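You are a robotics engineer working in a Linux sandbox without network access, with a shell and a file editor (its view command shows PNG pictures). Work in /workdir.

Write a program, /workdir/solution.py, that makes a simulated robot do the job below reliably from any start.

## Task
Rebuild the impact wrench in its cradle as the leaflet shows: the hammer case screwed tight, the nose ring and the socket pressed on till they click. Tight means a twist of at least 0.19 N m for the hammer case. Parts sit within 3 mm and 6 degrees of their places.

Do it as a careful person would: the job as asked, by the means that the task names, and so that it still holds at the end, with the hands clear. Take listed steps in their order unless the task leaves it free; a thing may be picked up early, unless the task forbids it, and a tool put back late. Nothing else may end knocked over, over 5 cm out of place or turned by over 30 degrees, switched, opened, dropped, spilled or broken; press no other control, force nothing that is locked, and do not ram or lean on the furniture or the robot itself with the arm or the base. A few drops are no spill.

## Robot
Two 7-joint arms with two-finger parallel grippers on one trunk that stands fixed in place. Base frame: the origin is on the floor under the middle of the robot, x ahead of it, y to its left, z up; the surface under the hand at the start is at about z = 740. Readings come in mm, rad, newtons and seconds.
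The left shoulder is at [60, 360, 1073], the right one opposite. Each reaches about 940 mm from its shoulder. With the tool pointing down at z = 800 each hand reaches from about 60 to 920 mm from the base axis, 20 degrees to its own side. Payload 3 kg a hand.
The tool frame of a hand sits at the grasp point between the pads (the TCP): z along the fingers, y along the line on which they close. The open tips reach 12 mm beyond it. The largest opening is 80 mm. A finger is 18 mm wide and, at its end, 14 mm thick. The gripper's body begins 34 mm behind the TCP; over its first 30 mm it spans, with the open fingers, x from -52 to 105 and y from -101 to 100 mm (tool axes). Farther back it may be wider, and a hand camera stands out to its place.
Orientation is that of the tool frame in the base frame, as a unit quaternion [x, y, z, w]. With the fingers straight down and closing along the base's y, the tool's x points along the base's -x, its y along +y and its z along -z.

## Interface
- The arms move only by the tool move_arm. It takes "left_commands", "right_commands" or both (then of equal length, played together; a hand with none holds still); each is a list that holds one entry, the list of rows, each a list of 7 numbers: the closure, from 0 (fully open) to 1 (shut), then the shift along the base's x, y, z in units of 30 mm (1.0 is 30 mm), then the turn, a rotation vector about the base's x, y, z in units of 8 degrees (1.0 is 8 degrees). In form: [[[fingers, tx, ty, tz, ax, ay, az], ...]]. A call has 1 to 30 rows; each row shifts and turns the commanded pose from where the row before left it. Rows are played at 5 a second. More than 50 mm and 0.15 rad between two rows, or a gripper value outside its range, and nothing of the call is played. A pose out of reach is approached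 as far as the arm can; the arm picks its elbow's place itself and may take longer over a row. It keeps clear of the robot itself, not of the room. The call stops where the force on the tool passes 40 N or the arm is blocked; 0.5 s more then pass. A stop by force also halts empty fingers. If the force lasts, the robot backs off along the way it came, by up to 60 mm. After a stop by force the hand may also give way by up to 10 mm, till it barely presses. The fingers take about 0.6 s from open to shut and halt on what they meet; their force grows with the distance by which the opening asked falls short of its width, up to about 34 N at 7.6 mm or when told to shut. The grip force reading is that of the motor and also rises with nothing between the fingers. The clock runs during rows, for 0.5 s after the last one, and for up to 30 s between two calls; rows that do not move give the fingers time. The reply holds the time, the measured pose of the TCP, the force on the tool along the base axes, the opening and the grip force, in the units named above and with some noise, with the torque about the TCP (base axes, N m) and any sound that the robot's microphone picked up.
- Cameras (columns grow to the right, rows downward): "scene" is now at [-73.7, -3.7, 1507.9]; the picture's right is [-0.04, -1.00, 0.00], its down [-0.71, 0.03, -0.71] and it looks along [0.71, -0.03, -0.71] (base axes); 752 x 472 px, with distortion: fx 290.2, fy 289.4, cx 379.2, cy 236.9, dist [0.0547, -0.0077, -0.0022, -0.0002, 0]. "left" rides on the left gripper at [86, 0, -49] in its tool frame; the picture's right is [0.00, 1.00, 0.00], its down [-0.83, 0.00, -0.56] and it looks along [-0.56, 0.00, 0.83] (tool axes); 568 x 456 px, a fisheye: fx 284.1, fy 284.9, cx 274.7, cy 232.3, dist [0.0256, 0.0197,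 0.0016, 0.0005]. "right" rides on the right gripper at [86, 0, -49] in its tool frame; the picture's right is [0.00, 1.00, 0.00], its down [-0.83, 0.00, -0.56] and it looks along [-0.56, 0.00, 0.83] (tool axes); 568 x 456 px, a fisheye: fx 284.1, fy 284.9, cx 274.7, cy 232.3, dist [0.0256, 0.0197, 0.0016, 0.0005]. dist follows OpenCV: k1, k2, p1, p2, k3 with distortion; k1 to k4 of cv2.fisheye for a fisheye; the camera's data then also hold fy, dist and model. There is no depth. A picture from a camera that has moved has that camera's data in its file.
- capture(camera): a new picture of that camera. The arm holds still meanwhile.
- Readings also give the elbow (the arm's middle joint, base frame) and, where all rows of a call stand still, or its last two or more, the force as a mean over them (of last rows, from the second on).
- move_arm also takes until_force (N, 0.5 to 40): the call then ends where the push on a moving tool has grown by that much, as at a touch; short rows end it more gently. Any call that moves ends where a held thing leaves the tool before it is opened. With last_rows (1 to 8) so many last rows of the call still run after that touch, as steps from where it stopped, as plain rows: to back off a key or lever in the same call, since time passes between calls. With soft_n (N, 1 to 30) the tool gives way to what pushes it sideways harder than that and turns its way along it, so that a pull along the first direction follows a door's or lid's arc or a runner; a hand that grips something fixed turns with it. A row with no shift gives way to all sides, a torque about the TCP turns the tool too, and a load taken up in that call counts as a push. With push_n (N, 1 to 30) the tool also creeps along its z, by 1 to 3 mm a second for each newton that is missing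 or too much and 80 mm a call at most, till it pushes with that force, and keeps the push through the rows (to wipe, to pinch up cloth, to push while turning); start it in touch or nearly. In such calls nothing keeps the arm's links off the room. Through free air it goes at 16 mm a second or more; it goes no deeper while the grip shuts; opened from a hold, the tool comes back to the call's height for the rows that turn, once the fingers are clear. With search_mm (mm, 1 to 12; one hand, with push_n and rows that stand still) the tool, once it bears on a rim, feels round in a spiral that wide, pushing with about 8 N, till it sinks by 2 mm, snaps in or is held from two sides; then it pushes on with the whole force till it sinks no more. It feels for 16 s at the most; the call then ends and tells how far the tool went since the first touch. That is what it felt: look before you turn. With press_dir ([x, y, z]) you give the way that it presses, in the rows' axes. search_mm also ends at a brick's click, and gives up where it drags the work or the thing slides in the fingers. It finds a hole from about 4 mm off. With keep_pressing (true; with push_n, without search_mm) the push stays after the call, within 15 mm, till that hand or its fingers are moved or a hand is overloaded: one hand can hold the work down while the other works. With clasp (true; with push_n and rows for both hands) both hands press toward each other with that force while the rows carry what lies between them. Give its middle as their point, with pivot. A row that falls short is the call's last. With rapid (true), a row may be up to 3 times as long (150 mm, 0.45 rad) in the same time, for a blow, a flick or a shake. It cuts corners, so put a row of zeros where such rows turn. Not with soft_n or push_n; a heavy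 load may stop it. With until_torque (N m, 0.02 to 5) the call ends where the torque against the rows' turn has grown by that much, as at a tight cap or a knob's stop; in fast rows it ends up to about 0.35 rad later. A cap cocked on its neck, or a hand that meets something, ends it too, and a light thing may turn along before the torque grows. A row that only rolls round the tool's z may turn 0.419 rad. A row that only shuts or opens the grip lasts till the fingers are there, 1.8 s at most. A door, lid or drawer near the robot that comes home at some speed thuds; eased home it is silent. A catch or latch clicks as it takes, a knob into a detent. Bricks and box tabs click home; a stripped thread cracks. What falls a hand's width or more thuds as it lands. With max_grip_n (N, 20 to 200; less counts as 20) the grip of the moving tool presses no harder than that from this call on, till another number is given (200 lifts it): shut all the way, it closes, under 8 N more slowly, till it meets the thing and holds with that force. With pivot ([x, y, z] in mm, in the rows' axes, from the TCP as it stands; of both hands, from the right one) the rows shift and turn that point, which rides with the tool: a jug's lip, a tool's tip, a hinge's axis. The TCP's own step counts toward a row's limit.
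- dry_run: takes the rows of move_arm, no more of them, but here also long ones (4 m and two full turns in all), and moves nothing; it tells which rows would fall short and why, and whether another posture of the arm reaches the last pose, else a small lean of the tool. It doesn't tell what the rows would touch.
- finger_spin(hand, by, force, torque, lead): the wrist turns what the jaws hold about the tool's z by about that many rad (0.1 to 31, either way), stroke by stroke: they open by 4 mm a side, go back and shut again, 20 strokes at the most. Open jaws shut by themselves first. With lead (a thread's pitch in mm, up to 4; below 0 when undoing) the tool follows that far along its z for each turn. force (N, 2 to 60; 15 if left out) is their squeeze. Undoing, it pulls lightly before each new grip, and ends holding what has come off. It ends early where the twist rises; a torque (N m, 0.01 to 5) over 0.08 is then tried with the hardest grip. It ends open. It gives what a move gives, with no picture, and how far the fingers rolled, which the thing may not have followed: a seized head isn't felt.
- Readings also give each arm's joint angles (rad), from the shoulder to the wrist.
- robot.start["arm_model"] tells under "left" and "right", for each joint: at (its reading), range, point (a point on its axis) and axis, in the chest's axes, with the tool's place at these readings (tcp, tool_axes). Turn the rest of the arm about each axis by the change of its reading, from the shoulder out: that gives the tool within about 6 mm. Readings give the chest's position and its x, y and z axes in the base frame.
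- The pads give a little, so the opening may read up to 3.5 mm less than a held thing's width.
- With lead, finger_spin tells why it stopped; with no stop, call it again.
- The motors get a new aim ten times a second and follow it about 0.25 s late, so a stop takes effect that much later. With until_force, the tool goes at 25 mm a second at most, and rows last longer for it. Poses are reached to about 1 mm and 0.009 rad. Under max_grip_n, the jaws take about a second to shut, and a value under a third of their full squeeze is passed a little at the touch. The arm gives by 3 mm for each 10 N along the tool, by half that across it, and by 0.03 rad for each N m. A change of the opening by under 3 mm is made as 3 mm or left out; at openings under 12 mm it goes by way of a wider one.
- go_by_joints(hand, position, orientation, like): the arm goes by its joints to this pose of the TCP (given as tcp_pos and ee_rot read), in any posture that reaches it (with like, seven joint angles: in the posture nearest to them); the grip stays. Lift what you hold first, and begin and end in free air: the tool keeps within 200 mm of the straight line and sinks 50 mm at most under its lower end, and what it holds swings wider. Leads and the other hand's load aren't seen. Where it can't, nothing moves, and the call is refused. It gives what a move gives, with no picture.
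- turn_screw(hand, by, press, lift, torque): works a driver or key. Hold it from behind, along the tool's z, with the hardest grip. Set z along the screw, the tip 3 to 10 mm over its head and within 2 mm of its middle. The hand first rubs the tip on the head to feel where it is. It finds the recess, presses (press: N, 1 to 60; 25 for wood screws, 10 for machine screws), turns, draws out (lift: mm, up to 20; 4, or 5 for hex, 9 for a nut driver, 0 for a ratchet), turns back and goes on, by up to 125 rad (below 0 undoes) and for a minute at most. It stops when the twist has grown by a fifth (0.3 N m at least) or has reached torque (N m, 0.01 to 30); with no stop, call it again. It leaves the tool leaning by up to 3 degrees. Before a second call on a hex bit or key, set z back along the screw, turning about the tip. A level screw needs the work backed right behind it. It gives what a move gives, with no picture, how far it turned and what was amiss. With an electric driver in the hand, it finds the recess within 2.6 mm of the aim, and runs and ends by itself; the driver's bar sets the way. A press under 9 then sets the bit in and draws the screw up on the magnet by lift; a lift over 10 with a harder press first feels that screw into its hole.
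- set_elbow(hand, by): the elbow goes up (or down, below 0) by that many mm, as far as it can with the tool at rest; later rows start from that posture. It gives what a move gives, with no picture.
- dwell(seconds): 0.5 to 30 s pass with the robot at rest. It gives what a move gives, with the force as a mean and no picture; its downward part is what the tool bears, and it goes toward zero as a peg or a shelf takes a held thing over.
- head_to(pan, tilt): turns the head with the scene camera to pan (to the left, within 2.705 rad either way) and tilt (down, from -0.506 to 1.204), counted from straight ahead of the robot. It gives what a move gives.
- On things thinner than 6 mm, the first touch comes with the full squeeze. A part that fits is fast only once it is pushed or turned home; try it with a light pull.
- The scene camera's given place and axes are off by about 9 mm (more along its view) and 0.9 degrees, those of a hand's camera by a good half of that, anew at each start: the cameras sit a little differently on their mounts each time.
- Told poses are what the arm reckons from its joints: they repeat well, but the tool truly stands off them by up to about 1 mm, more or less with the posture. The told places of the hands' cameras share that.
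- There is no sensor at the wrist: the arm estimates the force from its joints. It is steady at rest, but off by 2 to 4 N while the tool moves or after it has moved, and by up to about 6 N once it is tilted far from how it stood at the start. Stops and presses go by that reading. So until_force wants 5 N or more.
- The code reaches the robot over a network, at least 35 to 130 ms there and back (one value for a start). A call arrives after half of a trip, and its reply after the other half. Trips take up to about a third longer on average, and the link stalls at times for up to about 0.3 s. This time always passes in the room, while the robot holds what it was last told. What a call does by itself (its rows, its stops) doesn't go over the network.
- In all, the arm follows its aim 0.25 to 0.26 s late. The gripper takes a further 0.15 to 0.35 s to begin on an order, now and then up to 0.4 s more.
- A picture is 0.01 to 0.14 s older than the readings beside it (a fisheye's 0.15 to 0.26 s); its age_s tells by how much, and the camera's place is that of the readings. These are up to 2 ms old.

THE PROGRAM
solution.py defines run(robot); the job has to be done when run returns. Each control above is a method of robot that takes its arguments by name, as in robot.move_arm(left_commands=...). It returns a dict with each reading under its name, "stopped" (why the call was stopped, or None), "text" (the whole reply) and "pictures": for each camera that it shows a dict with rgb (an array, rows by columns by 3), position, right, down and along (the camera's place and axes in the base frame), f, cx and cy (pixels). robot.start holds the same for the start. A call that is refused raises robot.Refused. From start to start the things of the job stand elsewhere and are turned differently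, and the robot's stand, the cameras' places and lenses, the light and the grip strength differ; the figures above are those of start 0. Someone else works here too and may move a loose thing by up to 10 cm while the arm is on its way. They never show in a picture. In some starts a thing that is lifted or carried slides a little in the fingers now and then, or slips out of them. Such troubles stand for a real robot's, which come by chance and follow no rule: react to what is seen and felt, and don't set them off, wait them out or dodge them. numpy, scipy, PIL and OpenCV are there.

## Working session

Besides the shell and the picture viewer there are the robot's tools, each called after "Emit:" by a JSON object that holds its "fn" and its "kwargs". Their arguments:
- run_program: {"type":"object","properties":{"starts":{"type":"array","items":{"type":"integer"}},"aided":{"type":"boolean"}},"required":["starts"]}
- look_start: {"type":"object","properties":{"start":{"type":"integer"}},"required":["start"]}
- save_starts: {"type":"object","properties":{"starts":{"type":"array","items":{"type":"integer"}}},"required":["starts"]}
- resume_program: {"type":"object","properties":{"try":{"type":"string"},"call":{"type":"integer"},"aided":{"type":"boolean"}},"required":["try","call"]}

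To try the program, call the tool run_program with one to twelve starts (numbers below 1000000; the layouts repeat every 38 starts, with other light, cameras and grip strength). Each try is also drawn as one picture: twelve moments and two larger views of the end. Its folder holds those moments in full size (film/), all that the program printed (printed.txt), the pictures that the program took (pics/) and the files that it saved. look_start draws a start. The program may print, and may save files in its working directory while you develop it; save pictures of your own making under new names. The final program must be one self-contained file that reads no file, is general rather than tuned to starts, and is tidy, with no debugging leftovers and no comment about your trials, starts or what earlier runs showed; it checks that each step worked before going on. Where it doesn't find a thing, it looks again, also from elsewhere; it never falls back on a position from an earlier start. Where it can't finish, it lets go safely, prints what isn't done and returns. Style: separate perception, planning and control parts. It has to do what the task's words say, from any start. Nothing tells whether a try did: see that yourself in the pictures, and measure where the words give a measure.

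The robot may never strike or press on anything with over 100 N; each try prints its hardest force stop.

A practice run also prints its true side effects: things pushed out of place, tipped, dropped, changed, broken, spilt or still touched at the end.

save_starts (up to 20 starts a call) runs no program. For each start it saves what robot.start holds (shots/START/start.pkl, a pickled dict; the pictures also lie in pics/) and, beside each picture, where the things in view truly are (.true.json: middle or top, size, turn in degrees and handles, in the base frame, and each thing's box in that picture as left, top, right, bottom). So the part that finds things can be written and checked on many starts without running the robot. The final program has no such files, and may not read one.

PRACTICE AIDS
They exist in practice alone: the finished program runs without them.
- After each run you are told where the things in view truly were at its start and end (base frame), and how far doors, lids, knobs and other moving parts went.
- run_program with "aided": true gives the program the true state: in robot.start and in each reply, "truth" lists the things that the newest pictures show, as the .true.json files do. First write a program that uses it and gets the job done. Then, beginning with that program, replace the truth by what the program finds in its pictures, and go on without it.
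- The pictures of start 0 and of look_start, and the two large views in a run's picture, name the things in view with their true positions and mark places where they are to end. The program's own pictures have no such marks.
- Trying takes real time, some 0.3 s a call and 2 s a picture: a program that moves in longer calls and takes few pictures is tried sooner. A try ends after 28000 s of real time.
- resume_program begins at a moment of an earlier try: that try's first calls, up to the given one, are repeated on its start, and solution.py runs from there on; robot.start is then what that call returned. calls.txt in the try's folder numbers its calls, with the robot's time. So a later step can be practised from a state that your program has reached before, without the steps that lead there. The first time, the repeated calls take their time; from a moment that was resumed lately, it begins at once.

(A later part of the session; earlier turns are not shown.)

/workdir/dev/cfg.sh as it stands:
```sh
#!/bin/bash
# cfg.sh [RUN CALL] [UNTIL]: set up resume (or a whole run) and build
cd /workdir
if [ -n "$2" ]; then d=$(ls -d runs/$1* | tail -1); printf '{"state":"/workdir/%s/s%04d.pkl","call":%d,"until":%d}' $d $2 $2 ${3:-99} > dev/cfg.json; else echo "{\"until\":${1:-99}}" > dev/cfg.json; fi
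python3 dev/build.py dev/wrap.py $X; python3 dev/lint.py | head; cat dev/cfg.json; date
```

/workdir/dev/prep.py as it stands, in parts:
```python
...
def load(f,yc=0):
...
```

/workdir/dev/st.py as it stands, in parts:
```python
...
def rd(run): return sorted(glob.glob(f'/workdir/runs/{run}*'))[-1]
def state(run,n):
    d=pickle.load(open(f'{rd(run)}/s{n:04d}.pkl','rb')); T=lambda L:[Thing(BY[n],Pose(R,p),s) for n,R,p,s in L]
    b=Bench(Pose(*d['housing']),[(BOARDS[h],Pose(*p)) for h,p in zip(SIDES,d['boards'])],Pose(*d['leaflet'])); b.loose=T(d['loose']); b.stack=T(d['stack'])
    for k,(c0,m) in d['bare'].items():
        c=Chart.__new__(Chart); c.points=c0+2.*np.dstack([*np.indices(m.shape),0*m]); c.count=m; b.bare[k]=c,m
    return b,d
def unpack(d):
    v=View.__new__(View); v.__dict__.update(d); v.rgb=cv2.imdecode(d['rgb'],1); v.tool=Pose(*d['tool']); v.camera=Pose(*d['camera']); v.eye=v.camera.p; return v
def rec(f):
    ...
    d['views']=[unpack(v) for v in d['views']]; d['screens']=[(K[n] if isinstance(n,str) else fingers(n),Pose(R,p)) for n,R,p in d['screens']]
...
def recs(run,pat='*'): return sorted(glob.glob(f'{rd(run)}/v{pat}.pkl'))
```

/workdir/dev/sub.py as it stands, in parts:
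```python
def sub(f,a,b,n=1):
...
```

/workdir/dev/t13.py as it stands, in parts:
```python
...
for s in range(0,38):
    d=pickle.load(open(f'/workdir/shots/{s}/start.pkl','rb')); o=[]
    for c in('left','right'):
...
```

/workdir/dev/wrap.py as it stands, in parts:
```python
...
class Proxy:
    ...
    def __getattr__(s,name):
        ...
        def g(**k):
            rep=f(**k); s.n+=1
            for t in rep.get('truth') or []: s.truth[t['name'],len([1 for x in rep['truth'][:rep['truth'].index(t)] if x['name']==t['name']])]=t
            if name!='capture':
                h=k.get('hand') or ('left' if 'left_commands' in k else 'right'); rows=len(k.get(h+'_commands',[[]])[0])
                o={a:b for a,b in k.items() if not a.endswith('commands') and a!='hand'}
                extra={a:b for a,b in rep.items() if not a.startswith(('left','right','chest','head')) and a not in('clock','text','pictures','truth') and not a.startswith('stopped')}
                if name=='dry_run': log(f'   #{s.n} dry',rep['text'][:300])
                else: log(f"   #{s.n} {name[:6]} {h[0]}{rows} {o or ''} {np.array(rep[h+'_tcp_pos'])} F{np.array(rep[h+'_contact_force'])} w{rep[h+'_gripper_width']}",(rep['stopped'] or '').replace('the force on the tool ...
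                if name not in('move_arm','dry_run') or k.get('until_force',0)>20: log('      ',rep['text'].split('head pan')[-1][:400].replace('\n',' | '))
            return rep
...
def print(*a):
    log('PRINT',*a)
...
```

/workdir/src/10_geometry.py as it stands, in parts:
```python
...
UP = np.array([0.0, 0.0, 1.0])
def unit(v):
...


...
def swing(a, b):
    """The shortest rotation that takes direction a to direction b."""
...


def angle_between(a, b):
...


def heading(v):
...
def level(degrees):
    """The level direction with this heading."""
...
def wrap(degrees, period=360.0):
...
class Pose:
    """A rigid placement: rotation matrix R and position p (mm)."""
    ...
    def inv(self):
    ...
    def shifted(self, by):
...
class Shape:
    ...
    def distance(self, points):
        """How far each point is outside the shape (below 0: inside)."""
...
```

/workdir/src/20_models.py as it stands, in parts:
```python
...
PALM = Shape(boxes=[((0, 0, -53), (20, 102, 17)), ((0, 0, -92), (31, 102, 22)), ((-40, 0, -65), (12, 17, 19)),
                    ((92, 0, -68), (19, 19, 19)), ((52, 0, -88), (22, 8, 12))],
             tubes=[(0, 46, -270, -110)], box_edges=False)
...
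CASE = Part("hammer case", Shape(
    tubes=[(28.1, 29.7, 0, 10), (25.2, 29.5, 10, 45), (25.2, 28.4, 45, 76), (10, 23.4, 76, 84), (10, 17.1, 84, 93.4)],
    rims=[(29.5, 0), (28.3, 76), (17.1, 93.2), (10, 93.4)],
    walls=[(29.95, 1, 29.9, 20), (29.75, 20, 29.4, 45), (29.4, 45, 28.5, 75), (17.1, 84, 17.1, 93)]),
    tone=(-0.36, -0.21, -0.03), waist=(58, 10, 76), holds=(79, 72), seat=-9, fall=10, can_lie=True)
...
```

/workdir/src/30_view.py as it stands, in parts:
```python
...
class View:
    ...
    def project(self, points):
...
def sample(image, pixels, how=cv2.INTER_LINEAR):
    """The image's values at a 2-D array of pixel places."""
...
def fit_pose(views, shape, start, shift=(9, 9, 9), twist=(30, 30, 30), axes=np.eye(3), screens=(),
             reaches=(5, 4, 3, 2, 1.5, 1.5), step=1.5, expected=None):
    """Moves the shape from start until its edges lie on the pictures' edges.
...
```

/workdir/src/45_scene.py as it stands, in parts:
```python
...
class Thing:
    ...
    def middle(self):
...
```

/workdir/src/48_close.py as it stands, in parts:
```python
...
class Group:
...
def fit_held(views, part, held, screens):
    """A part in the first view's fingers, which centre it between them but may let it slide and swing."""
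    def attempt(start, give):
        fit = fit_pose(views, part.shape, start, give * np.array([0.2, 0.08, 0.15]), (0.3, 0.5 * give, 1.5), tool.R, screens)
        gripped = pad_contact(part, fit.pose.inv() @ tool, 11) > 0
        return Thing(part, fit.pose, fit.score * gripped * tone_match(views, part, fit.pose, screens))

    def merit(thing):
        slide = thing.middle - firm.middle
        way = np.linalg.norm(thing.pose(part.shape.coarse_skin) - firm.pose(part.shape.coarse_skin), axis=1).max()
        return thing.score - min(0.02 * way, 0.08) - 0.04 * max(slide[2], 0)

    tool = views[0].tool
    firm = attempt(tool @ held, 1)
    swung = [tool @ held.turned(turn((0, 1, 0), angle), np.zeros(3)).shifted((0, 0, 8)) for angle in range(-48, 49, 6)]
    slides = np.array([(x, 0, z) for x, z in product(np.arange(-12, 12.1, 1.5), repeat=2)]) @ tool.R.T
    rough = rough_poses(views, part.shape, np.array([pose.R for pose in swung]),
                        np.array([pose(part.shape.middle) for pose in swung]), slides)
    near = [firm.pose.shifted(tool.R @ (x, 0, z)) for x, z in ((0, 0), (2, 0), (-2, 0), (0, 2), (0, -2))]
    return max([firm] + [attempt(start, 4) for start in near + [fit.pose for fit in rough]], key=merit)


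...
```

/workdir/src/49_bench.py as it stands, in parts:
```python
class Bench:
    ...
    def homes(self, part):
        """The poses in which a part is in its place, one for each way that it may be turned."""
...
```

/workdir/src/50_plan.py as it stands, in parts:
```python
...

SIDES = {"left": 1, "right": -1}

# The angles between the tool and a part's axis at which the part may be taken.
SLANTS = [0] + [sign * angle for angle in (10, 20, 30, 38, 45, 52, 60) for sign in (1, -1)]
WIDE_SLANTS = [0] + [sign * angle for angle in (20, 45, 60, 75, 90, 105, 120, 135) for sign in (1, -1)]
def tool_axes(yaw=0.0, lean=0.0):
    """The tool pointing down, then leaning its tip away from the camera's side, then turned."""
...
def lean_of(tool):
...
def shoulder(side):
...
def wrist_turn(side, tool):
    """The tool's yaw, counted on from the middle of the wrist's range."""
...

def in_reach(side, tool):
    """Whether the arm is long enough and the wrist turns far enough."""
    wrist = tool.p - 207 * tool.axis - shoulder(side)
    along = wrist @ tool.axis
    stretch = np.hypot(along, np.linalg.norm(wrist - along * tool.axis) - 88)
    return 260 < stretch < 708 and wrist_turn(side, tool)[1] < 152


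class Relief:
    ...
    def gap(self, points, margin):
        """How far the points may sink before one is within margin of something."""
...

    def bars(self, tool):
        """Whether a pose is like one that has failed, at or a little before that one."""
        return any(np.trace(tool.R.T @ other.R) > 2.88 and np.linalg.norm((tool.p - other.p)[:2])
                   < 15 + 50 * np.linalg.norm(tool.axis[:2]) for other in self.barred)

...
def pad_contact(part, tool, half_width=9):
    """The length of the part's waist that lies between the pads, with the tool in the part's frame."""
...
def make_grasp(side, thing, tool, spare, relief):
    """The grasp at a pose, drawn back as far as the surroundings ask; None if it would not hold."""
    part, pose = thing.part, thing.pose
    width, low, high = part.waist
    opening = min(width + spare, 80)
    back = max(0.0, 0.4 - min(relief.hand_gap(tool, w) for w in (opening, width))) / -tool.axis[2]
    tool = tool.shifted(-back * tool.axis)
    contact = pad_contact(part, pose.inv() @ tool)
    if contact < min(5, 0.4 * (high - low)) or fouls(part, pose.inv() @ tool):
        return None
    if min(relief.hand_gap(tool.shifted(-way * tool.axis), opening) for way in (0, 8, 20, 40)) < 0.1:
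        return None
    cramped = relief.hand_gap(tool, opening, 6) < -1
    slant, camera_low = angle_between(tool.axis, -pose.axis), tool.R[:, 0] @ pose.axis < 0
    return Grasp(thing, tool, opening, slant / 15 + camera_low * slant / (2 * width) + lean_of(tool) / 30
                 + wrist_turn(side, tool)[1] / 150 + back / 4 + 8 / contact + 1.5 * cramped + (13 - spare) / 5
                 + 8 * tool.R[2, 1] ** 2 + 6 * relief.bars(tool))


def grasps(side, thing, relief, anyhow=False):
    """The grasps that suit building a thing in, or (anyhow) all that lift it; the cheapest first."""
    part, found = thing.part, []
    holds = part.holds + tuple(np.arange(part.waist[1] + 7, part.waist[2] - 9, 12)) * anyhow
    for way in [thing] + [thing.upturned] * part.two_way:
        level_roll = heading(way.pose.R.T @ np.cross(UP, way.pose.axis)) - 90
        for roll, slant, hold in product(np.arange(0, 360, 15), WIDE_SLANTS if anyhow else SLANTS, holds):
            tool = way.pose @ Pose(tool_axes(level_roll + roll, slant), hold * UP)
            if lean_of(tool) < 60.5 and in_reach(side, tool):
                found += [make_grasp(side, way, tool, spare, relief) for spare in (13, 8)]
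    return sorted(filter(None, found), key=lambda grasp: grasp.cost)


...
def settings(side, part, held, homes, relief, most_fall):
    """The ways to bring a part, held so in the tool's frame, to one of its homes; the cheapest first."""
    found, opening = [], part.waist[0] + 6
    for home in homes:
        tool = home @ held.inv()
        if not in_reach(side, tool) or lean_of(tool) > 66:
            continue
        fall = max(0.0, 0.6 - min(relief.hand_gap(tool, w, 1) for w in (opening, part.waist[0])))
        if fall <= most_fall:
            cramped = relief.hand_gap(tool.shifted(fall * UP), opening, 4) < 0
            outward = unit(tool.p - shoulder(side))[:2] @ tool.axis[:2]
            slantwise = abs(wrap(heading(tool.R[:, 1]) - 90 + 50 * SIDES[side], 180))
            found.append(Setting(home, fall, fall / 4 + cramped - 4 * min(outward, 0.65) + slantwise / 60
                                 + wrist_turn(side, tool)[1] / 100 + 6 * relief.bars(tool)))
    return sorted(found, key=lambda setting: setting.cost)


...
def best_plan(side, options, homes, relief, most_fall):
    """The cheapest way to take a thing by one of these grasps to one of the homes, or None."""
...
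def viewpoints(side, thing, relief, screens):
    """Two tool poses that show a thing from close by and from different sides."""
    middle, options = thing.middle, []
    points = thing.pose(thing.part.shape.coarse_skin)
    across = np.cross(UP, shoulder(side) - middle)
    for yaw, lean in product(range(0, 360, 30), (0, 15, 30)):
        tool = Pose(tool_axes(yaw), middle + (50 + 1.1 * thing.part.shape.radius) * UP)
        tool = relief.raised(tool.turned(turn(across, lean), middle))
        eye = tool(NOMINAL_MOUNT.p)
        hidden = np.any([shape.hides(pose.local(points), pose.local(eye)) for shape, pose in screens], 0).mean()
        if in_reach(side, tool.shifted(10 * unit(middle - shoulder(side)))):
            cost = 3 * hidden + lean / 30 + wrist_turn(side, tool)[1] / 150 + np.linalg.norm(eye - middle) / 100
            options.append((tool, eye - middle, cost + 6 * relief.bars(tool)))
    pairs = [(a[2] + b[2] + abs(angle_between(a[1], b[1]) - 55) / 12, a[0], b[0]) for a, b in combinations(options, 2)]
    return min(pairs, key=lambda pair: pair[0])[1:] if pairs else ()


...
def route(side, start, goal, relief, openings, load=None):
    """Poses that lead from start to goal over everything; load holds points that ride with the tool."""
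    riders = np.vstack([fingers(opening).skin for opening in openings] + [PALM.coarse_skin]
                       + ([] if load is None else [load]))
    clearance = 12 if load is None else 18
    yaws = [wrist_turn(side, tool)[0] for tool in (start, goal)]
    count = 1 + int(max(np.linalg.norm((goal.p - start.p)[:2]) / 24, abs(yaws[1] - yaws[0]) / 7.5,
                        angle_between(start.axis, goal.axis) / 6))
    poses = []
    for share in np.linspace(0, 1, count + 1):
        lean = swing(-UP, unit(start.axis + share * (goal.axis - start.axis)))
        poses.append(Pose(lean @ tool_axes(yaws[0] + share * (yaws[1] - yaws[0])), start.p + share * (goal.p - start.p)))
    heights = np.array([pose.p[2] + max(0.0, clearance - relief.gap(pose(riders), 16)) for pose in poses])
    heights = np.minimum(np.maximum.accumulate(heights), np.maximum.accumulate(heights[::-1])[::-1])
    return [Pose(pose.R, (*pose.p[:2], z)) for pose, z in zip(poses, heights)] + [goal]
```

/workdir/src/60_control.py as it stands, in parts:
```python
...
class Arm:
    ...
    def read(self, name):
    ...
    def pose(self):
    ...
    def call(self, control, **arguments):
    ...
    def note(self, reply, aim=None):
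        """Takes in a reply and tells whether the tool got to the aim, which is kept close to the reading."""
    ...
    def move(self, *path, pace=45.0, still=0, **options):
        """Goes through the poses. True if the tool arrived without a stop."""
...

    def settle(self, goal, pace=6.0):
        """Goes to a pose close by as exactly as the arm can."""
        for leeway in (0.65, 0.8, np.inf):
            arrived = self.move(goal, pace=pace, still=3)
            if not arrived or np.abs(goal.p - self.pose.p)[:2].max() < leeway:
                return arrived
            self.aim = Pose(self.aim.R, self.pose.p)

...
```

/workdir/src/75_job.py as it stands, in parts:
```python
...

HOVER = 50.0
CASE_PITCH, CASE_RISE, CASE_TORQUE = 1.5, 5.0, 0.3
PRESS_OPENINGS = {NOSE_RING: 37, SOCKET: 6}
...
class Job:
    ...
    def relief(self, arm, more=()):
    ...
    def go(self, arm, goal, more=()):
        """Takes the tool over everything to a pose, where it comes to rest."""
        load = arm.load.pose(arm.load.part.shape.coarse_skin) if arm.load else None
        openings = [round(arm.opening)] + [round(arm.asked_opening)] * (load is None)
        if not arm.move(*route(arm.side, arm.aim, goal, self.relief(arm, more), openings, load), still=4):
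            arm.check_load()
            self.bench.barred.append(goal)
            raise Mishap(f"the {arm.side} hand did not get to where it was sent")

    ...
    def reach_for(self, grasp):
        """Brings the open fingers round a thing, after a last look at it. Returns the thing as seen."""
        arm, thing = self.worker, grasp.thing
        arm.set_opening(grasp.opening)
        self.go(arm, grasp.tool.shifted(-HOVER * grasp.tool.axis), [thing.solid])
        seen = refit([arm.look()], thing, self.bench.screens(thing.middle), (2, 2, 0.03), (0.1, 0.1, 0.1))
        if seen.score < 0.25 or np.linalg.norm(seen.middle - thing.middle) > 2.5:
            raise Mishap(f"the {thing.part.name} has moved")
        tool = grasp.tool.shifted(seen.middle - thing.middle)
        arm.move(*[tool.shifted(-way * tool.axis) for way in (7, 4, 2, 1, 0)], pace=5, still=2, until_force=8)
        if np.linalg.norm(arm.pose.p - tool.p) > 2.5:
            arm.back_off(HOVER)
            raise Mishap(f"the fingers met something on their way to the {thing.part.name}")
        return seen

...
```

```bash
cd /workdir/dev && cat > t40.py <<'E'
from st import *
def sc(v,part,pose,screens):
    f=fit_pose([v],part.shape,pose,(.1,.1,.1),(.1,.1,.1),screens=screens,reaches=(1.5,)); return f'{f.score:.2f}/{f.count:3d}'
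for run in sys.argv[1:]:
  for f in recs(run,'*held'):
    d=rec(f); V=d['views']; part=d['thing'].part; held=Pose(*d['held']); r=fit_held(V,part,held,d['screens']); e=V[0].tool@held
    firm=fit_pose(V,part.shape,e,(.2,.08,.15),(.3,.5,1.5),V[0].tool.R,d['screens']).pose
    way=np.linalg.norm(r.pose(part.shape.skin)-e(part.shape.skin),axis=1).max()
    if way>1.2: print(run,f[-13:-9],part.name[:8],f'way {way:.1f} firm',*[sc(v,part,firm,d['screens']) for v in V],'best',*[sc(v,part,r.pose,d['screens']) for v in V],((r.middle-e(part.shape.middle))@V[0].tool.R)[::2].round(1),(np.degrees(Rotation.from_matrix(r.pose.R@e.R.T).as_rotvec())@V[0].tool.R)[1].round(1))
E
python3 t40.py 019 020 023 024 026
```

```text
019 0145 planet g way 1.7 firm 0.35/ 46 0.29/ 16 best 0.84/ 47 0.77/ 16 [ 0.  -1.7] -0.1
020 0128 planet c way 3.5 firm 0.50/171 0.45/ 66 best 0.56/169 0.53/ 79 [-2.2  1.9] -1.5
020 0325 spring way 1.2 firm 0.35/108 0.47/ 55 best 0.45/108 0.61/ 58 [-0.8  0.3] 1.5
023 0043 stator way 1.3 firm 0.62/224 0.32/146 best 0.50/225 0.61/150 [-0.5  1. ] 0.2
023 0094 rotor way 11.5 firm 0.26/ 35 0.34/170 best 0.57/ 58 0.56/154 [1. 4.] 13.5
023 0136 planet c way 1.2 firm 0.41/189 0.23/ 74 best 0.54/185 0.29/ 68 [-0.5  0.2] 2.3
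023 0155 planet g way 1.6 firm 0.63/ 48 0.13/ 18 best 0.81/ 48 0.30/ 14 [-1.6  0.2] -0.8
023 0232 cam shaf way 1.5 firm 0.54/160 0.23/169 best 0.49/163 0.50/176 [-0.9  0.8] 0.8
023 0343 anvil way 1.5 firm 0.34/124 0.64/150 best 0.37/122 0.65/166 [-0.7  0.2] 1.7
024 0404 nose rin way 2.4 firm 0.28/117 0.18/ 79 best 0.32/112 0.54/ 79 [-2.  -0.1] -1.2
024 0407 nose rin way 1.4 firm 0.17/166 0.23/102 best 0.29/177 0.28/105 [0.8 0. ] -1.9
024 0436 socket way 1.6 firm 0.38/ 90 0.28/ 71 best 0.53/ 85 0.51/ 71 [ 0.3 -1.5] 0.1
024 0439 socket way 1.3 firm 0.49/ 85 0.31/ 82 best 0.54/ 86 0.48/ 81 [-0.6  0.9] 0.4
026 0059 rotor way 1.6 firm 0.27/ 30 0.50/161 best 0.37/ 29 0.59/160 [0.4 0.1] 2.1
026 0151 planet c way 1.5 firm 0.61/184 0.35/ 64 best 0.61/182 0.55/ 71 [-1.   0.3] -1.3
026 0192 planet g way 5.6 firm 0.60/ 47 0.18/ 26 best 0.50/ 47 0.75/ 40 [-3.8  1.8] -10.5
026 0223 planet g way 4.3 firm 0.54/ 47 0.24/ 22 best 0.70/ 47 0.53/ 20 [ 3.  -1.5] 6.8
026 0331 hammer way 6.3 firm 0.20/215 0.18/155 best 0.46/226 0.62/161 [-0.1  5.8] 1.1
026 0370 thrust w way 1.5 firm 0.49/106 0.35/ 56 best 0.43/106 0.75/ 54 [ 1.  -1.1] -0.4
026 0417 nose rin way 1.5 firm 0.16/151 0.42/ 91 best 0.32/153 0.43/ 94 [-0.7 -0.1] -2.3
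026 0446 socket way 1.5 firm 0.46/ 92 0.49/ 72 best 0.55/ 92 0.62/ 73 [ 0.1 -0.6] -2.2
```

```bash
cd /workdir && python3 - <<'E'
import cv2,numpy as np,pickle
T=[]
for s in (1,5):
    d=pickle.load(open(f'shots/{s}/start.pkl','rb')); c=d['pictures']['scene']; im=(255*(c['rgb'][...,::-1]/255.)**.6).astype(np.uint8).copy()
    R=np.array([c['right'],c['down'],c['along']]); K=np.array([[c['f'],0,c['cx']],[0,c['fy'],c['cy']],[0,0,1]])
    for y,col in((-600,(0,0,255)),(-700,(0,255,0)),(-800,(255,0,0))):
        P=np.array([(x,y,0) for x in range(300,1400,40)],float)
        uv=cv2.projectPoints((P-c['position'])@R.T,np.zeros(3),np.zeros(3),K,np.array(c['dist']))[0][:,0]
        for p in uv: cv2.circle(im,tuple(np.rint(p).astype(int)),1,col,-1)
    for y in(-500,-600,-700):
        P=np.array([(x,y,740) for x in range(400,1200,100)],float)
        uv=cv2.projectPoints((P-c['position'])@R.T,np.zeros(3),np.zeros(3),K,np.array(c['dist']))[0][:,0]
        for p in uv: cv2.circle(im,tuple(np.rint(p).astype(int)),1,(255,255,255),-1)
    T.append(cv2.resize(im[100:460,420:740],None,fx=1.6,fy=1.6))
cv2.imwrite('pics/a.png',np.hstack(T))
E
```

```text
(no output)
```

View /workdir/pics/a.png

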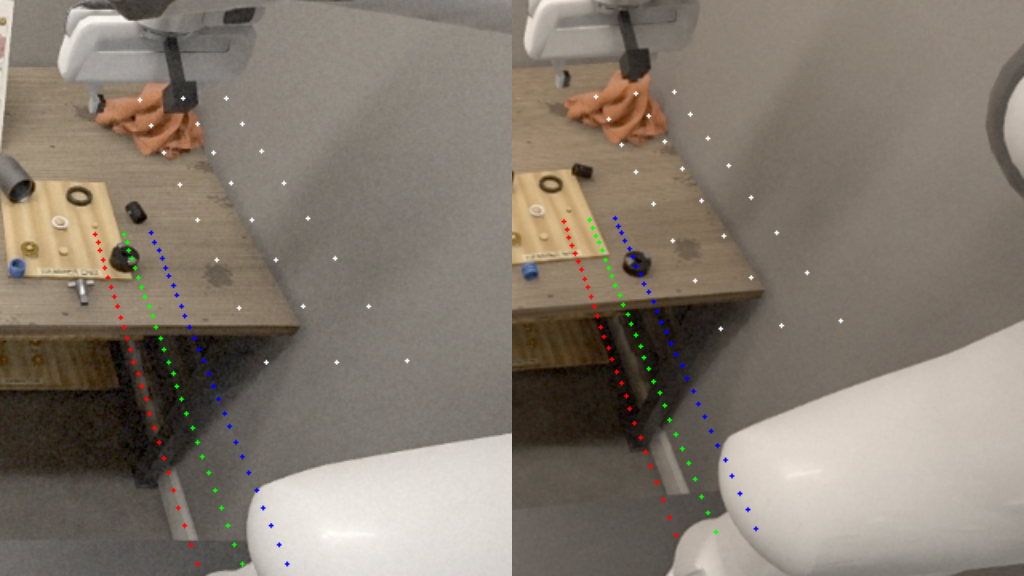

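```bash
cd /workdir && python3 - <<'E'
import json,glob,numpy as np
W=[];ys=[]
for s in range(38):
    T={}
    for f in glob.glob(f'shots/{s}/pics/*.true.json'):
        d=json.load(open(f)); L=d if isinstance(d,list) else d.get('things',d)
        for t in L: T[t['name']]=t
    b=T.get('service cradle'); 
    if b: W.append(b['middle'][:2]+[b.get('turned',b.get('turn'))])
    ys.append(min((t['middle'][1],n) for n,t in T.items() if 'middle' in t))
W=np.array(W,float); print(W.min(0),W.max(0)); print(sorted(ys)[:8])
E
cat dev/t31.py; cat src/20_models.py | sed -n 1,159p | grep -n "PALM\|FINGERTIP\|NOMINAL\|def fingers" 
```

```text
from st import *
for run in sys.argv[1:]:
    b,d=state(run if '_' in run else f'sim{run}_',0); print(run); t00=time.time()
    while len(b.stack)<17:
        part=STEPS[len(b.stack)]; th=next((t for t in b.loose if t.part is part),None)
        if th is None: b.stack.append(Thing(part,b.homes(part)[0])); continue
        b.loose.remove(th); side=b.side_of(th.middle); other='left' if side=='right' else 'right'
        W=station(other,b.housing,b.relief()); hand=[(fingers(80),W),(PALM,W)]
        if not viewpoints(side,th,b.relief(hand+[th.solid]),b.screens(th.middle)): print('   no viewpoints',part.name,th.middle)
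        for hop in range(4):
            t0=time.time(); rel=b.relief(hand); p=best_plan(side,grasps(side,th,rel),b.homes(part),rel,part.fall)
            if p:
                tool=p.setting.home@(p.grasp.tool.inv()@p.grasp.thing.pose).inv()
                if p.cost>9 or hop or os.environ.get('V'): print(f'   {part.name:14} {th.middle.round()} t{th.pose.tilt:.0f} cost {p.cost:.1f} lean {lean_of(p.grasp.tool):.0f}>{lean_of(tool):.0f} contact {pad_contact(part,p.grasp.thing.pose.inv()@p.grasp.tool)} fall {p.setting.fall:.1f} yaw {wrist_turn(side,p.grasp.tool)[0]:.0f}>{wrist_turn(side,tool)[0]:.0f} {time.time()-t0:.1f}s')
                break
            p=relocation(side,th,b.waiting_places(side,th,b.relief([th.solid])),b.homes(part),rel)
            if not p:
                sh=best_shove(side,th,rel); print('   SHOVE' if sh else '   STUCK',part.name,th.middle.round(),f't{th.pose.tilt:.0f}@{heading(th.pose.axis):.0f}',sh and (sh[1],sh[0].tool.p,round(sh[0].opening),round(sh[0].cost,1)))
                if not sh: break
                th=Thing(part,th.pose.shifted(.85*sh[1])); continue
            print(f'   hop {part.name} {th.middle.round()} t{th.pose.tilt:.0f}@{heading(th.pose.axis):.0f} lean {lean_of(p.grasp.tool):.0f} -> {pp(p.setting.home)} cost {p.cost:.1f} {time.time()-t0:.0f}s'); th=Thing(part,p.setting.home)
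        b.stack.append(Thing(part,b.homes(part)[0]))
7:FINGERTIP = 12.0
8:NOMINAL_MOUNT = Pose(np.array([[0, 1, 0], unit([-0.8265, 0, -0.563]), unit([-0.563, 0, 0.8265])]).T, (86, 0, -49))
11:PALM = Shape(boxes=[((0, 0, -53), (20, 102, 17)), ((0, 0, -92), (31, 102, 22)), ((-40, 0, -65), (12, 17, 19)),
17:def fingers(opening):
21:        boxes += [((0, side * (opening / 2 + 7), FINGERTIP - 9.5), (9, 7, 9.5)),Traceback (most recent call last):
  File "<stdin>", line 10, in <module>
ValueError: min() iterable argument is empty
```

```bash
cd /workdir && ls shots/0 shots/0/* | head -20; python3 - <<'E'
import json,glob,numpy as np
W=[];ys=[]
for s in range(38):
    T={}
    for f in glob.glob(f'shots/{s}/**/*.true.json',recursive=True)+glob.glob(f'pics/*start{s}_*.true.json'):
        d=json.load(open(f)); L=d if isinstance(d,list) else next(v for v in d.values() if isinstance(v,list))
        for t in L: T[t['name']]=t
    if s==0: print(list(T.values())[:1])
    b=T.get('service cradle')
    try:
        W.append(b['middle'][:2]+[b.get('turned',b.get('turn_deg',b.get('turn')))]); ys.append(min((t['middle'][1],n) for n,t in T.items() if 'middle' in t))
    except Exception as e: pass
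W=np.array(W,float); print(len(W),W.min(0),W.max(0)); print(sorted(ys)[:8])
E
```

```text
shots/0/start.pkl

shots/0:
pics
start.pkl

shots/0/pics:
000_left.json
000_left.png
000_left.true.json
000_right.json
000_right.png
000_right.true.json
000_scene.json
000_scene.png
000_scene.true.json
[{'name': 'copper wound stator', 'centre': [821.0, 354.0, 762.0], 'size': [46.0, 46.0, 32.0], 'yaw': -67.0, 'tilt': 21, 'foot_top_z': [737.0, 788.0], 'box': [311, 254, 341, 284]}]Traceback (most recent call last):
  File "<stdin>", line 13, in <module>
    return umr_minimum(a, axis, None, out, keepdims, initial, where)
ValueError: zero-size array to reduction operation minimum which has no identity
```

```bash
cd /workdir && python3 - <<'E'
import json,glob,numpy as np
W=[];ys=[]
for s in range(40):
    T={}
    for f in glob.glob(f'shots/{s}/pics/*.true.json'):
        d=json.load(open(f)); L=d if isinstance(d,list) else next(v for v in d.values() if isinstance(v,list))
        for t in L: T[t['name']]=t
    b=T.get('service cradle')
    if b: W.append(b['centre'][:2]+[b['yaw']])
    ys.append(min((t['centre'][1],n,s) for n,t in T.items() if 'centre' in t))
W=np.array(W,float); print(len(W),W.min(0),W.max(0)); print(sorted(ys)[:8])
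E
cat dev/sub.py
```

```text
def sub(f,a,b,n=1):
    f='/workdir/src/'+f if not f.startswith(('/','src','dev')) else f
    s=open(f).read(); assert a in s,(f,a); open(f,'w').write(s.replace(a,b) if n==0 else s.replace(a,b,n))Traceback (most recent call last):
  File "<stdin>", line 11, in <module>
    return umr_minimum(a, axis, None, out, keepdims, initial, where)
ValueError: zero-size array to reduction operation minimum which has no identity
```

```bash
cd /workdir && python3 - <<'E'
import json,glob,numpy as np
W=[];ys=[]
for s in range(40):
    T={}
    for f in glob.glob(f'shots/{s}/pics/*.true.json'):
        d=json.load(open(f)); L=d if isinstance(d,list) else next(v for v in d.values() if isinstance(v,list))
        for t in L: T[t['name']]=t
    if s==0: print([ (n,t.get('centre',t.get('top'))) for n,t in T.items()][-8:])
    b=T.get('stripped wrench body') or T.get('motor parts board')
    if b: W.append(b['centre'][:2]+[b['yaw']])
    ys.append(min((t['centre'][1],n,s) for n,t in T.items() if 'centre' in t))
W=np.array(W,float); print(len(W)); print(sorted(ys)[:8])
E
grep -h "housing" runs/*/log.txt | grep "^  housing" | awk '{print $3,$4,$6}' | sort | uniq | head -30 | tr '\n' ';'
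```

```text
[('cam shaft', [667.0, 378.0, 769.0]), ('brass spring seat', [638.0, -206.0, 761.0]), ('blue spring', [557.0, -233.0, 751.0]), ('impact hammer', [616.0, -345.0, 764.0]), ('winged anvil', [722.0, -148.0, 768.0]), ('white thrust washer', [710.0, -263.0, 758.0]), ('hammer case', [812.0, -188.0, 778.0]), ('rubber nose ring', [791.0, -305.0, 754.0])]
0
[(-520.0, 'impact hammer', 18), (-496.0, 'impact hammer', 30), (-485.0, 'impact hammer', 3), (-484.0, 'impact hammer', 37), (-453.0, 'impact hammer', 20), (-440.0, 'impact hammer', 13), (-440.0, 'impact hammer', 22), (-440.0, 'impact hammer', 36)]
-0.64 815.77] y-0.2;-1.67 814.96] y-0.2;0.44 814.45] y0.4;0.67 814.15] y0.3;1.07 814.89] y0.3;1.07 814.92] y-0.2;1.16 815.26] y0.3;1.35 814.64] y-0.0;
```

```bash
cd /workdir/dev && cat > t41.py <<'E'
from st import *
V=[unpack(v) for v in pickle.load(open(rd('026')+'/views.pkl','rb'))['right']]
X,Y=np.meshgrid(np.arange(1000,400,-2.),np.arange(-500,-700,-1.),indexing='ij'); P=np.dstack([X,Y,0*X+740])
T=[]
for k in (1,2,4,5,6):
    im=(255*(sample(V[k].rgb,V[k].project(P))[...,::-1]/255.)**.6).astype(np.uint8).copy(); im[::6,100]=(0,0,255); im[::6,150]=(0,255,0); cv2.putText(im,str(V[k].eye.round()),(2,12),0,.4,(255,255,255)); T.append(im)
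cv2.imwrite('/workdir/pics/a.png',np.hstack(T))
E
python3 t41.py
```

```text
(no output)
```

View /workdir/pics/a.png

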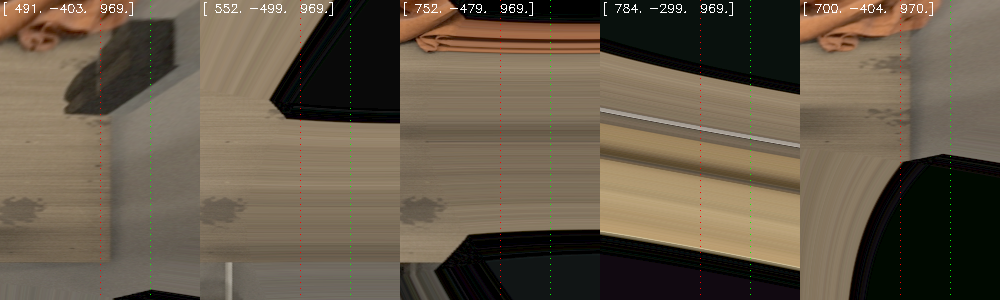

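```bash
cd /workdir && python3 - <<'E'
import sys; sys.path.insert(0,'dev')
from sub import sub
sub('50_plan.py','''SIDES = {"left": 1, "right": -1}
''','''SIDES = {"left": 1, "right": -1}
WALL_Y = -595.0
LINK_BELLY = 55 * np.array([-UP] + [0.8 * level(a) - 0.6 * UP for a in range(0, 360, 60)] + list(map(level, range(0, 360, 45))))
''')
sub('50_plan.py','''def in_reach(side, tool):
    """Whether the arm is long enough and the wrist turns far enough."""
    wrist = tool.p - 207 * tool.axis - shoulder(side)
    along = wrist @ tool.axis
    stretch = np.hypot(along, np.linalg.norm(wrist - along * tool.axis) - 88)
    return 260 < stretch < 708 and wrist_turn(side, tool)[1] < 152
''','''def arm_points(side, tool):
    """Points on the underside of the wrist and of the forearm, which bulges inward, with the elbow up."""
    head, lean = tool.p - 207 * tool.axis, swing(-UP, tool.axis)
    back = heading(shoulder(side) - head)
    wrist, inward = head + 88 * lean @ level(back), lean @ level(back + 90 * SIDES[side])
    span = shoulder(side) - wrist
    upward = unit(0.56 * span + np.sqrt(max(350 ** 2 - span @ span / 4, 0)) * UP)
    middles = [head] + [wrist + way * upward + bulge * inward for way, bulge in ((0, 0), (0, 75), (95, 0), (95, 75), (190, 40))]
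    return (np.array(middles)[:, None] + LINK_BELLY).reshape(-1, 3)


def in_reach(side, tool):
    """Whether the arm is long enough, the wrist turns far enough and both stay off the wall on the right."""
    wrist = tool.p - 207 * tool.axis - shoulder(side)
    along = wrist @ tool.axis
    stretch = np.hypot(along, np.linalg.norm(wrist - along * tool.axis) - 88)
    if not 260 < stretch < 708 or wrist_turn(side, tool)[1] > 152:
        return False
    return tool.p[1] > WALL_Y + 300 or min(arm_points(side, tool)[:, 1].min(), tool(PALM.coarse_skin)[:, 1].min()) > WALL_Y
''')
sub('50_plan.py','''    def bars(self, tool):''','''    def arm_gap(self, side, tool):
        """How far the wrist and the forearm may sink and still keep their distance."""
        return self.gap(arm_points(side, tool), 16) - 12

    def bars(self, tool):''')
sub('50_plan.py','''for way in (0, 8, 20, 40)) < 0.1:
        return None
''','''for way in (0, 8, 20, 40)) < 0.1:
        return None
    if min(relief.arm_gap(side, tool.shifted(-way * tool.axis)) for way in (0, HOVER)) < 0:
        return None
''')
sub('50_plan.py','''        if not in_reach(side, tool) or lean_of(tool) > 66:''','''        if lean_of(tool) > 66 or not in_reach(side, tool) or relief.arm_gap(side, tool) < 0:''')
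sub('50_plan.py','''        if in_reach(side, tool.shifted(10 * unit(middle - shoulder(side)))):''','''        if in_reach(side, tool.shifted(10 * unit(middle - shoulder(side)))) and relief.arm_gap(side, tool) > 0:''')
sub('50_plan.py','''    heights = np.array([pose.p[2] + max(0.0, clearance - relief.gap(pose(riders), 16)) for pose in poses])
''','''    heights = np.array([pose.p[2] + max(0.0, clearance - relief.gap(pose(riders), 16), -relief.arm_gap(side, pose))
                        for pose in poses])
''')
sub('50_plan.py','''WALL_Y = -595.0
''','''WALL_Y = -595.0
HOVER = 50.0
''')
sub('75_job.py','''HOVER = 50.0
''','')
sub('50_plan.py','''            if lean_of(tool) < 60.5 and in_reach(side, tool):''','''            if lean_of(tool) < 60.5 and in_reach(side, tool) and in_reach(side, tool.shifted(-HOVER * tool.axis)):''')
sub('60_control.py','''    def settle(self, goal''','''    def travel(self, path):
        """Goes along a path in legs, between which the elbow is put back up. True if the tool arrived."""
        while path:
            count = next((k + 1 for k, pose in enumerate(path[:-3]) if angle_between(pose.axis, self.aim.axis) > 14), len(path))
            leg, path = path[:count], path[count:]
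            if not self.move(*leg, still=1 if path else 4):
                return False
            if self.raise_elbow() and not path:
                return self.move(leg[-1], still=3)
        return True

    def raise_elbow(self):
        """Puts the elbow on top if it has swung aside, where it might touch something. Tells whether it had."""
        angles = self.read("joint angles")
        swung = abs(np.sin(angles[1]) * np.sin(angles[2])) > 0.22
        if swung:
            self.note(self.call("set_elbow", hand=self.side, by=200), self.aim)
        return swung

    def settle(self, goal''')
sub('75_job.py','''        if not arm.move(*route(arm.side, arm.aim, goal, self.relief(arm, more), openings, load), still=4):''','''        if not arm.travel(route(arm.side, arm.aim, goal, self.relief(arm, more), openings, load)):''')
sub('75_job.py','''        if np.linalg.norm(arm.pose.p - tool.p) > 2.5:
''','''        contact, planned = (pad_contact(seen.part, seen.pose.inv() @ pose) for pose in (arm.pose, tool))
        if np.linalg.norm(arm.pose.p - tool.p) > 5 or contact < min(0.65 * planned, 5):
''')
sub('48_close.py','''    def merit(thing):
        slide = thing.middle - firm.middle
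        way = np.linalg.norm(thing.pose(part.shape.coarse_skin) - firm.pose(part.shape.coarse_skin), axis=1).max()
        return thing.score - min(0.02 * way, 0.08) - 0.04 * max(slide[2], 0)
''','''    def way(thing):
        return np.linalg.norm(thing.pose(part.shape.coarse_skin) - firm.pose(part.shape.coarse_skin), axis=1).max()

    def close_score(thing):
        return fit_pose(views[:1], part.shape, thing.pose, (0.1,) * 3, (0.1,) * 3, screens=screens, reaches=(1.5,)).score

    def merit(thing):
        return thing.score - min(0.02 * way(thing), 0.08) - 0.04 * max(thing.middle[2] - firm.middle[2], 0)
''')
sub('48_close.py','''    return max([firm] + [attempt(start, 4) for start in near + [fit.pose for fit in rough]], key=merit)
''','''    guesses = [firm] + [attempt(start, 4) for start in near + [fit.pose for fit in rough]]
    to_beat = max(close_score(guess) for guess in guesses if way(guess) < 2.5) + 0.04
    return max((guess for guess in guesses if way(guess) < 2.5 or close_score(guess) > to_beat), key=merit)
''')
sub('dev/wrap.py',"""w{rep[h+'_gripper_width']}\",""","""w{rep[h+'_gripper_width']} E{rep[h+'_elbow'][1]:.0f},{rep[h+'_elbow'][2]:.0f} q{rep[h+'_joint angles'][4]:.1f},{rep[h+'_joint angles'][5]:.1f}\",""")
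sub('dev/wrap.py',"""not a.startswith('stopped')}""","""not a.startswith(('stopped','hardest','stops so'))}""")
sub('dev/wrap.py',"""if name not in('move_arm','dry_run') or""","""if name not in('move_arm','dry_run','set_elbow') or""")
E
dev/cfg.sh >/dev/null; cd dev; python3 t40.py 026 023 | awk '$6>2.4'; cat > t42.py <<'E'
from st import *
b,d=state('026',376)
th=next(t for t in b.loose if t.part is CASE); b.loose.remove(th); rel=b.relief()
a=unit(np.array([788.18,-226.39,777.65])-(784.9,-189,828)); print(lean_of(Pose(swing(-UP,a)@tool_axes(83))))
a=np.array([0,-np.sin(np.radians(54)),-np.cos(np.radians(54))]); T=Pose(swing(-UP,a)@tool_axes(83),(784.9,-189,828)); print(rel.arm_gap('right',T))
p=best_plan('right',grasps('right',th,rel),b.homes(CASE),rel,CASE.fall); print(p and (p.cost,p.grasp.tool.p,p.grasp.tool.axis))
E
python3 t42.py; ls ../runs | grep sim; time python3 t31.py 0 2 3 4 5 6 7 8
```

```text
026 0059 rotor way 1.6 firm 0.27/ 30 0.50/161 best 0.37/ 29 0.59/160 [0.4 0.1] 2.1
026 0223 planet g way 4.3 firm 0.54/ 47 0.24/ 22 best 0.70/ 47 0.53/ 20 [ 3.  -1.5] 6.8
026 0331 hammer way 6.3 firm 0.20/215 0.18/155 best 0.46/226 0.62/161 [-0.1  5.8] 1.1
026 0446 socket way 1.5 firm 0.46/ 92 0.49/ 72 best 0.55/ 92 0.62/ 73 [ 0.1 -0.6] -2.2
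023 0043 stator way 1.3 firm 0.62/224 0.32/146 best 0.50/225 0.61/150 [-0.5  1. ] 0.2
023 0094 rotor way 11.5 firm 0.26/ 35 0.34/170 best 0.57/ 58 0.56/154 [1. 4.] 13.5
023 0343 anvil way 1.5 firm 0.34/124 0.64/150 best 0.37/122 0.65/166 [-0.7  0.2] 1.7
36.70282230276467
-56.86274210851593
(np.float64(3.949151972976528), array([ 787.66, -226.53,  777.76]), array([ 0.  , -0.51, -0.86]))
sim0_
sim2_
sim3_
sim4_
sim5_
sim6_
sim7_
sim8_
0
   hop hammer case [ 811. -187.  779.] t90@1 lean 0 -> [583.88 -73.3  769.7 ] t90.0@-128 y-128.1 cost 7.5 1s
   hammer case    [ 555. -110.  770.] t90 cost 4.7 lean 30>60 contact 14.5 fall 0.0 yaw 52>210 0.3s
2
   hop rotor [874. 234. 751.] t91@-5 lean 29 -> [679.92 397.67 752.4 ] t90.0@136 y135.8 cost 12.7 1s
   rotor          [657. 420. 752.] t90 cost 5.9 lean 30>60 contact 13.5 fall 0.0 yaw -44>-210 0.3s
   hop anvil [ 677. -126.  750.] t96@108 lean 18 -> [ 627.11 -429.83  750.35] t90.0@-139 y-149.4 cost 14.6 0s
   anvil          [ 611. -444.  750.] t90 cost 8.5 lean 30>60 contact 15.0 fall 0.0 yaw 41>-79 0.2s
   hop hammer case [ 774. -125.  770.] t90@1 lean 15 -> [ 646.07 -413.16  769.7 ] t90.0@-139 y-138.7 cost 8.7 1s
   hammer case    [ 611. -444.  770.] t90 cost 5.4 lean 33>60 contact 14.5 fall 0.0 yaw 45>210 0.3s
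3
   hop hammer case [ 748. -169.  783.] t103@10 lean 32 -> [ 560.87 -111.41  769.7 ] t90.0@-107 y-106.4 cost 12.1 1s
   hammer case    [ 547. -156.  770.] t90 cost 4.8 lean 30>60 contact 14.5 fall 0.0 yaw 73>209 0.3s
   no viewpoints socket [ 799.63 -594.29  754.36]
   STUCK socket [ 800. -594.  754.] t92@-157 None
4
   hop hammer case [ 825. -172.  777.] t91@-56 lean 42 -> [ 657. -428.  740.] t0.0@-36 y-35.9 cost 12.3 4s
   hammer case    [ 657. -428.  787.] t0 cost 1.3 lean 0>0 contact 8.0 fall 0.0 yaw 39>60 3.5s
5
   SHOVE anvil [ 652. -129.  749.] t96@139 (array([-20.78,  12.  ,   0.  ]), array([ 644.2 , -122.41,  761.61]), 77, np.float64(1.4))
   hop anvil [ 635. -119.  749.] t96@139 lean 9 -> [ 669.14 -437.88  750.34] t90.0@-139 y-128.9 cost 12.0 1s
   hop anvil [ 653. -452.  750.] t90@-139 lean 15 -> [ 648.1  -533.42  750.34] t90.0@115 y125.1 cost 8.6 1s
   anvil          [ 639. -514.  750.] t90 cost 7.5 lean 45>45 contact 12.5 fall 0.0 yaw 115>80 0.2s
   hop hammer case [ 785. -171.  778.] t90@50 lean 21 -> [ 691.19 -493.95  769.7 ] t90.0@121 y121.2 cost 8.1 1s
   hammer case    [ 667. -454.  770.] t90 cost 3.9 lean 52>38 contact 11.0 fall 0.0 yaw 121>45 0.4s
   hop socket [ 801. -376.  758.] t106@-96 lean 31 -> [ 665.55 -451.78  753.4 ] t90.0@-140 y-139.1 cost 6.7 1s
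   socket         [ 651. -464.  753.] t90 cost 8.9 lean 33>60 contact 8.0 fall 0.0 yaw 44>194 0.2s
6
7
   hop rotor [625. 113. 753.] t91@-94 lean 29 -> [679.92 397.67 752.4 ] t90.0@136 y135.7 cost 14.3 1s
   rotor          [657. 420. 752.] t90 cost 5.9 lean 30>60 contact 13.5 fall 0.0 yaw -44>-210 0.3s
   hop hammer case [ 893. -118.  769.] t91@-58 lean 30 -> [ 687.32 -404.33  769.7 ] t90.0@-137 y-137.3 cost 10.5 1s
   hammer case    [ 653. -436.  770.] t90 cost 5.4 lean 33>60 contact 14.5 fall 0.0 yaw 47>210 0.3s
8
real	4m10.589s
user	4m9.390s
sys	0m1.186s
```

```bash
cd /workdir/dev && cat > t43.py <<'E'
from st import *
X,Y=np.meshgrid(np.arange(1060,450,-2.5),np.arange(-330,-650,-2.5),indexing='ij'); P=np.dstack([X,Y,0*X+752])
T=[]
for s in range(38):
    c=pickle.load(open(f'/workdir/shots/{s}/start.pkl','rb'))['pictures']['scene']
    R=np.array([c['right'],c['down'],c['along']]); K=np.array([[c['f'],0,c['cx']],[0,c['fy'],c['cy']],[0,0,1]])
    uv=cv2.projectPoints((P.reshape(-1,3)-c['position'])@R.T,np.zeros(3),np.zeros(3),K,np.array(c['dist']))[0].reshape(*X.shape,2)
    im=(255*(sample(c['rgb'],uv,cv2.INTER_CUBIC)[...,::-1]/255.)**.6).astype(np.uint8).copy(); cv2.putText(im,str(s),(2,12),0,.45,(255,255,255)); T.append(im)
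T+=[0*T[0]]*2
cv2.imwrite('/workdir/pics/a.png',np.vstack([np.hstack(T[i:i+10]) for i in range(0,40,10)]))
E
python3 t43.py
```

```text
(no output)
```

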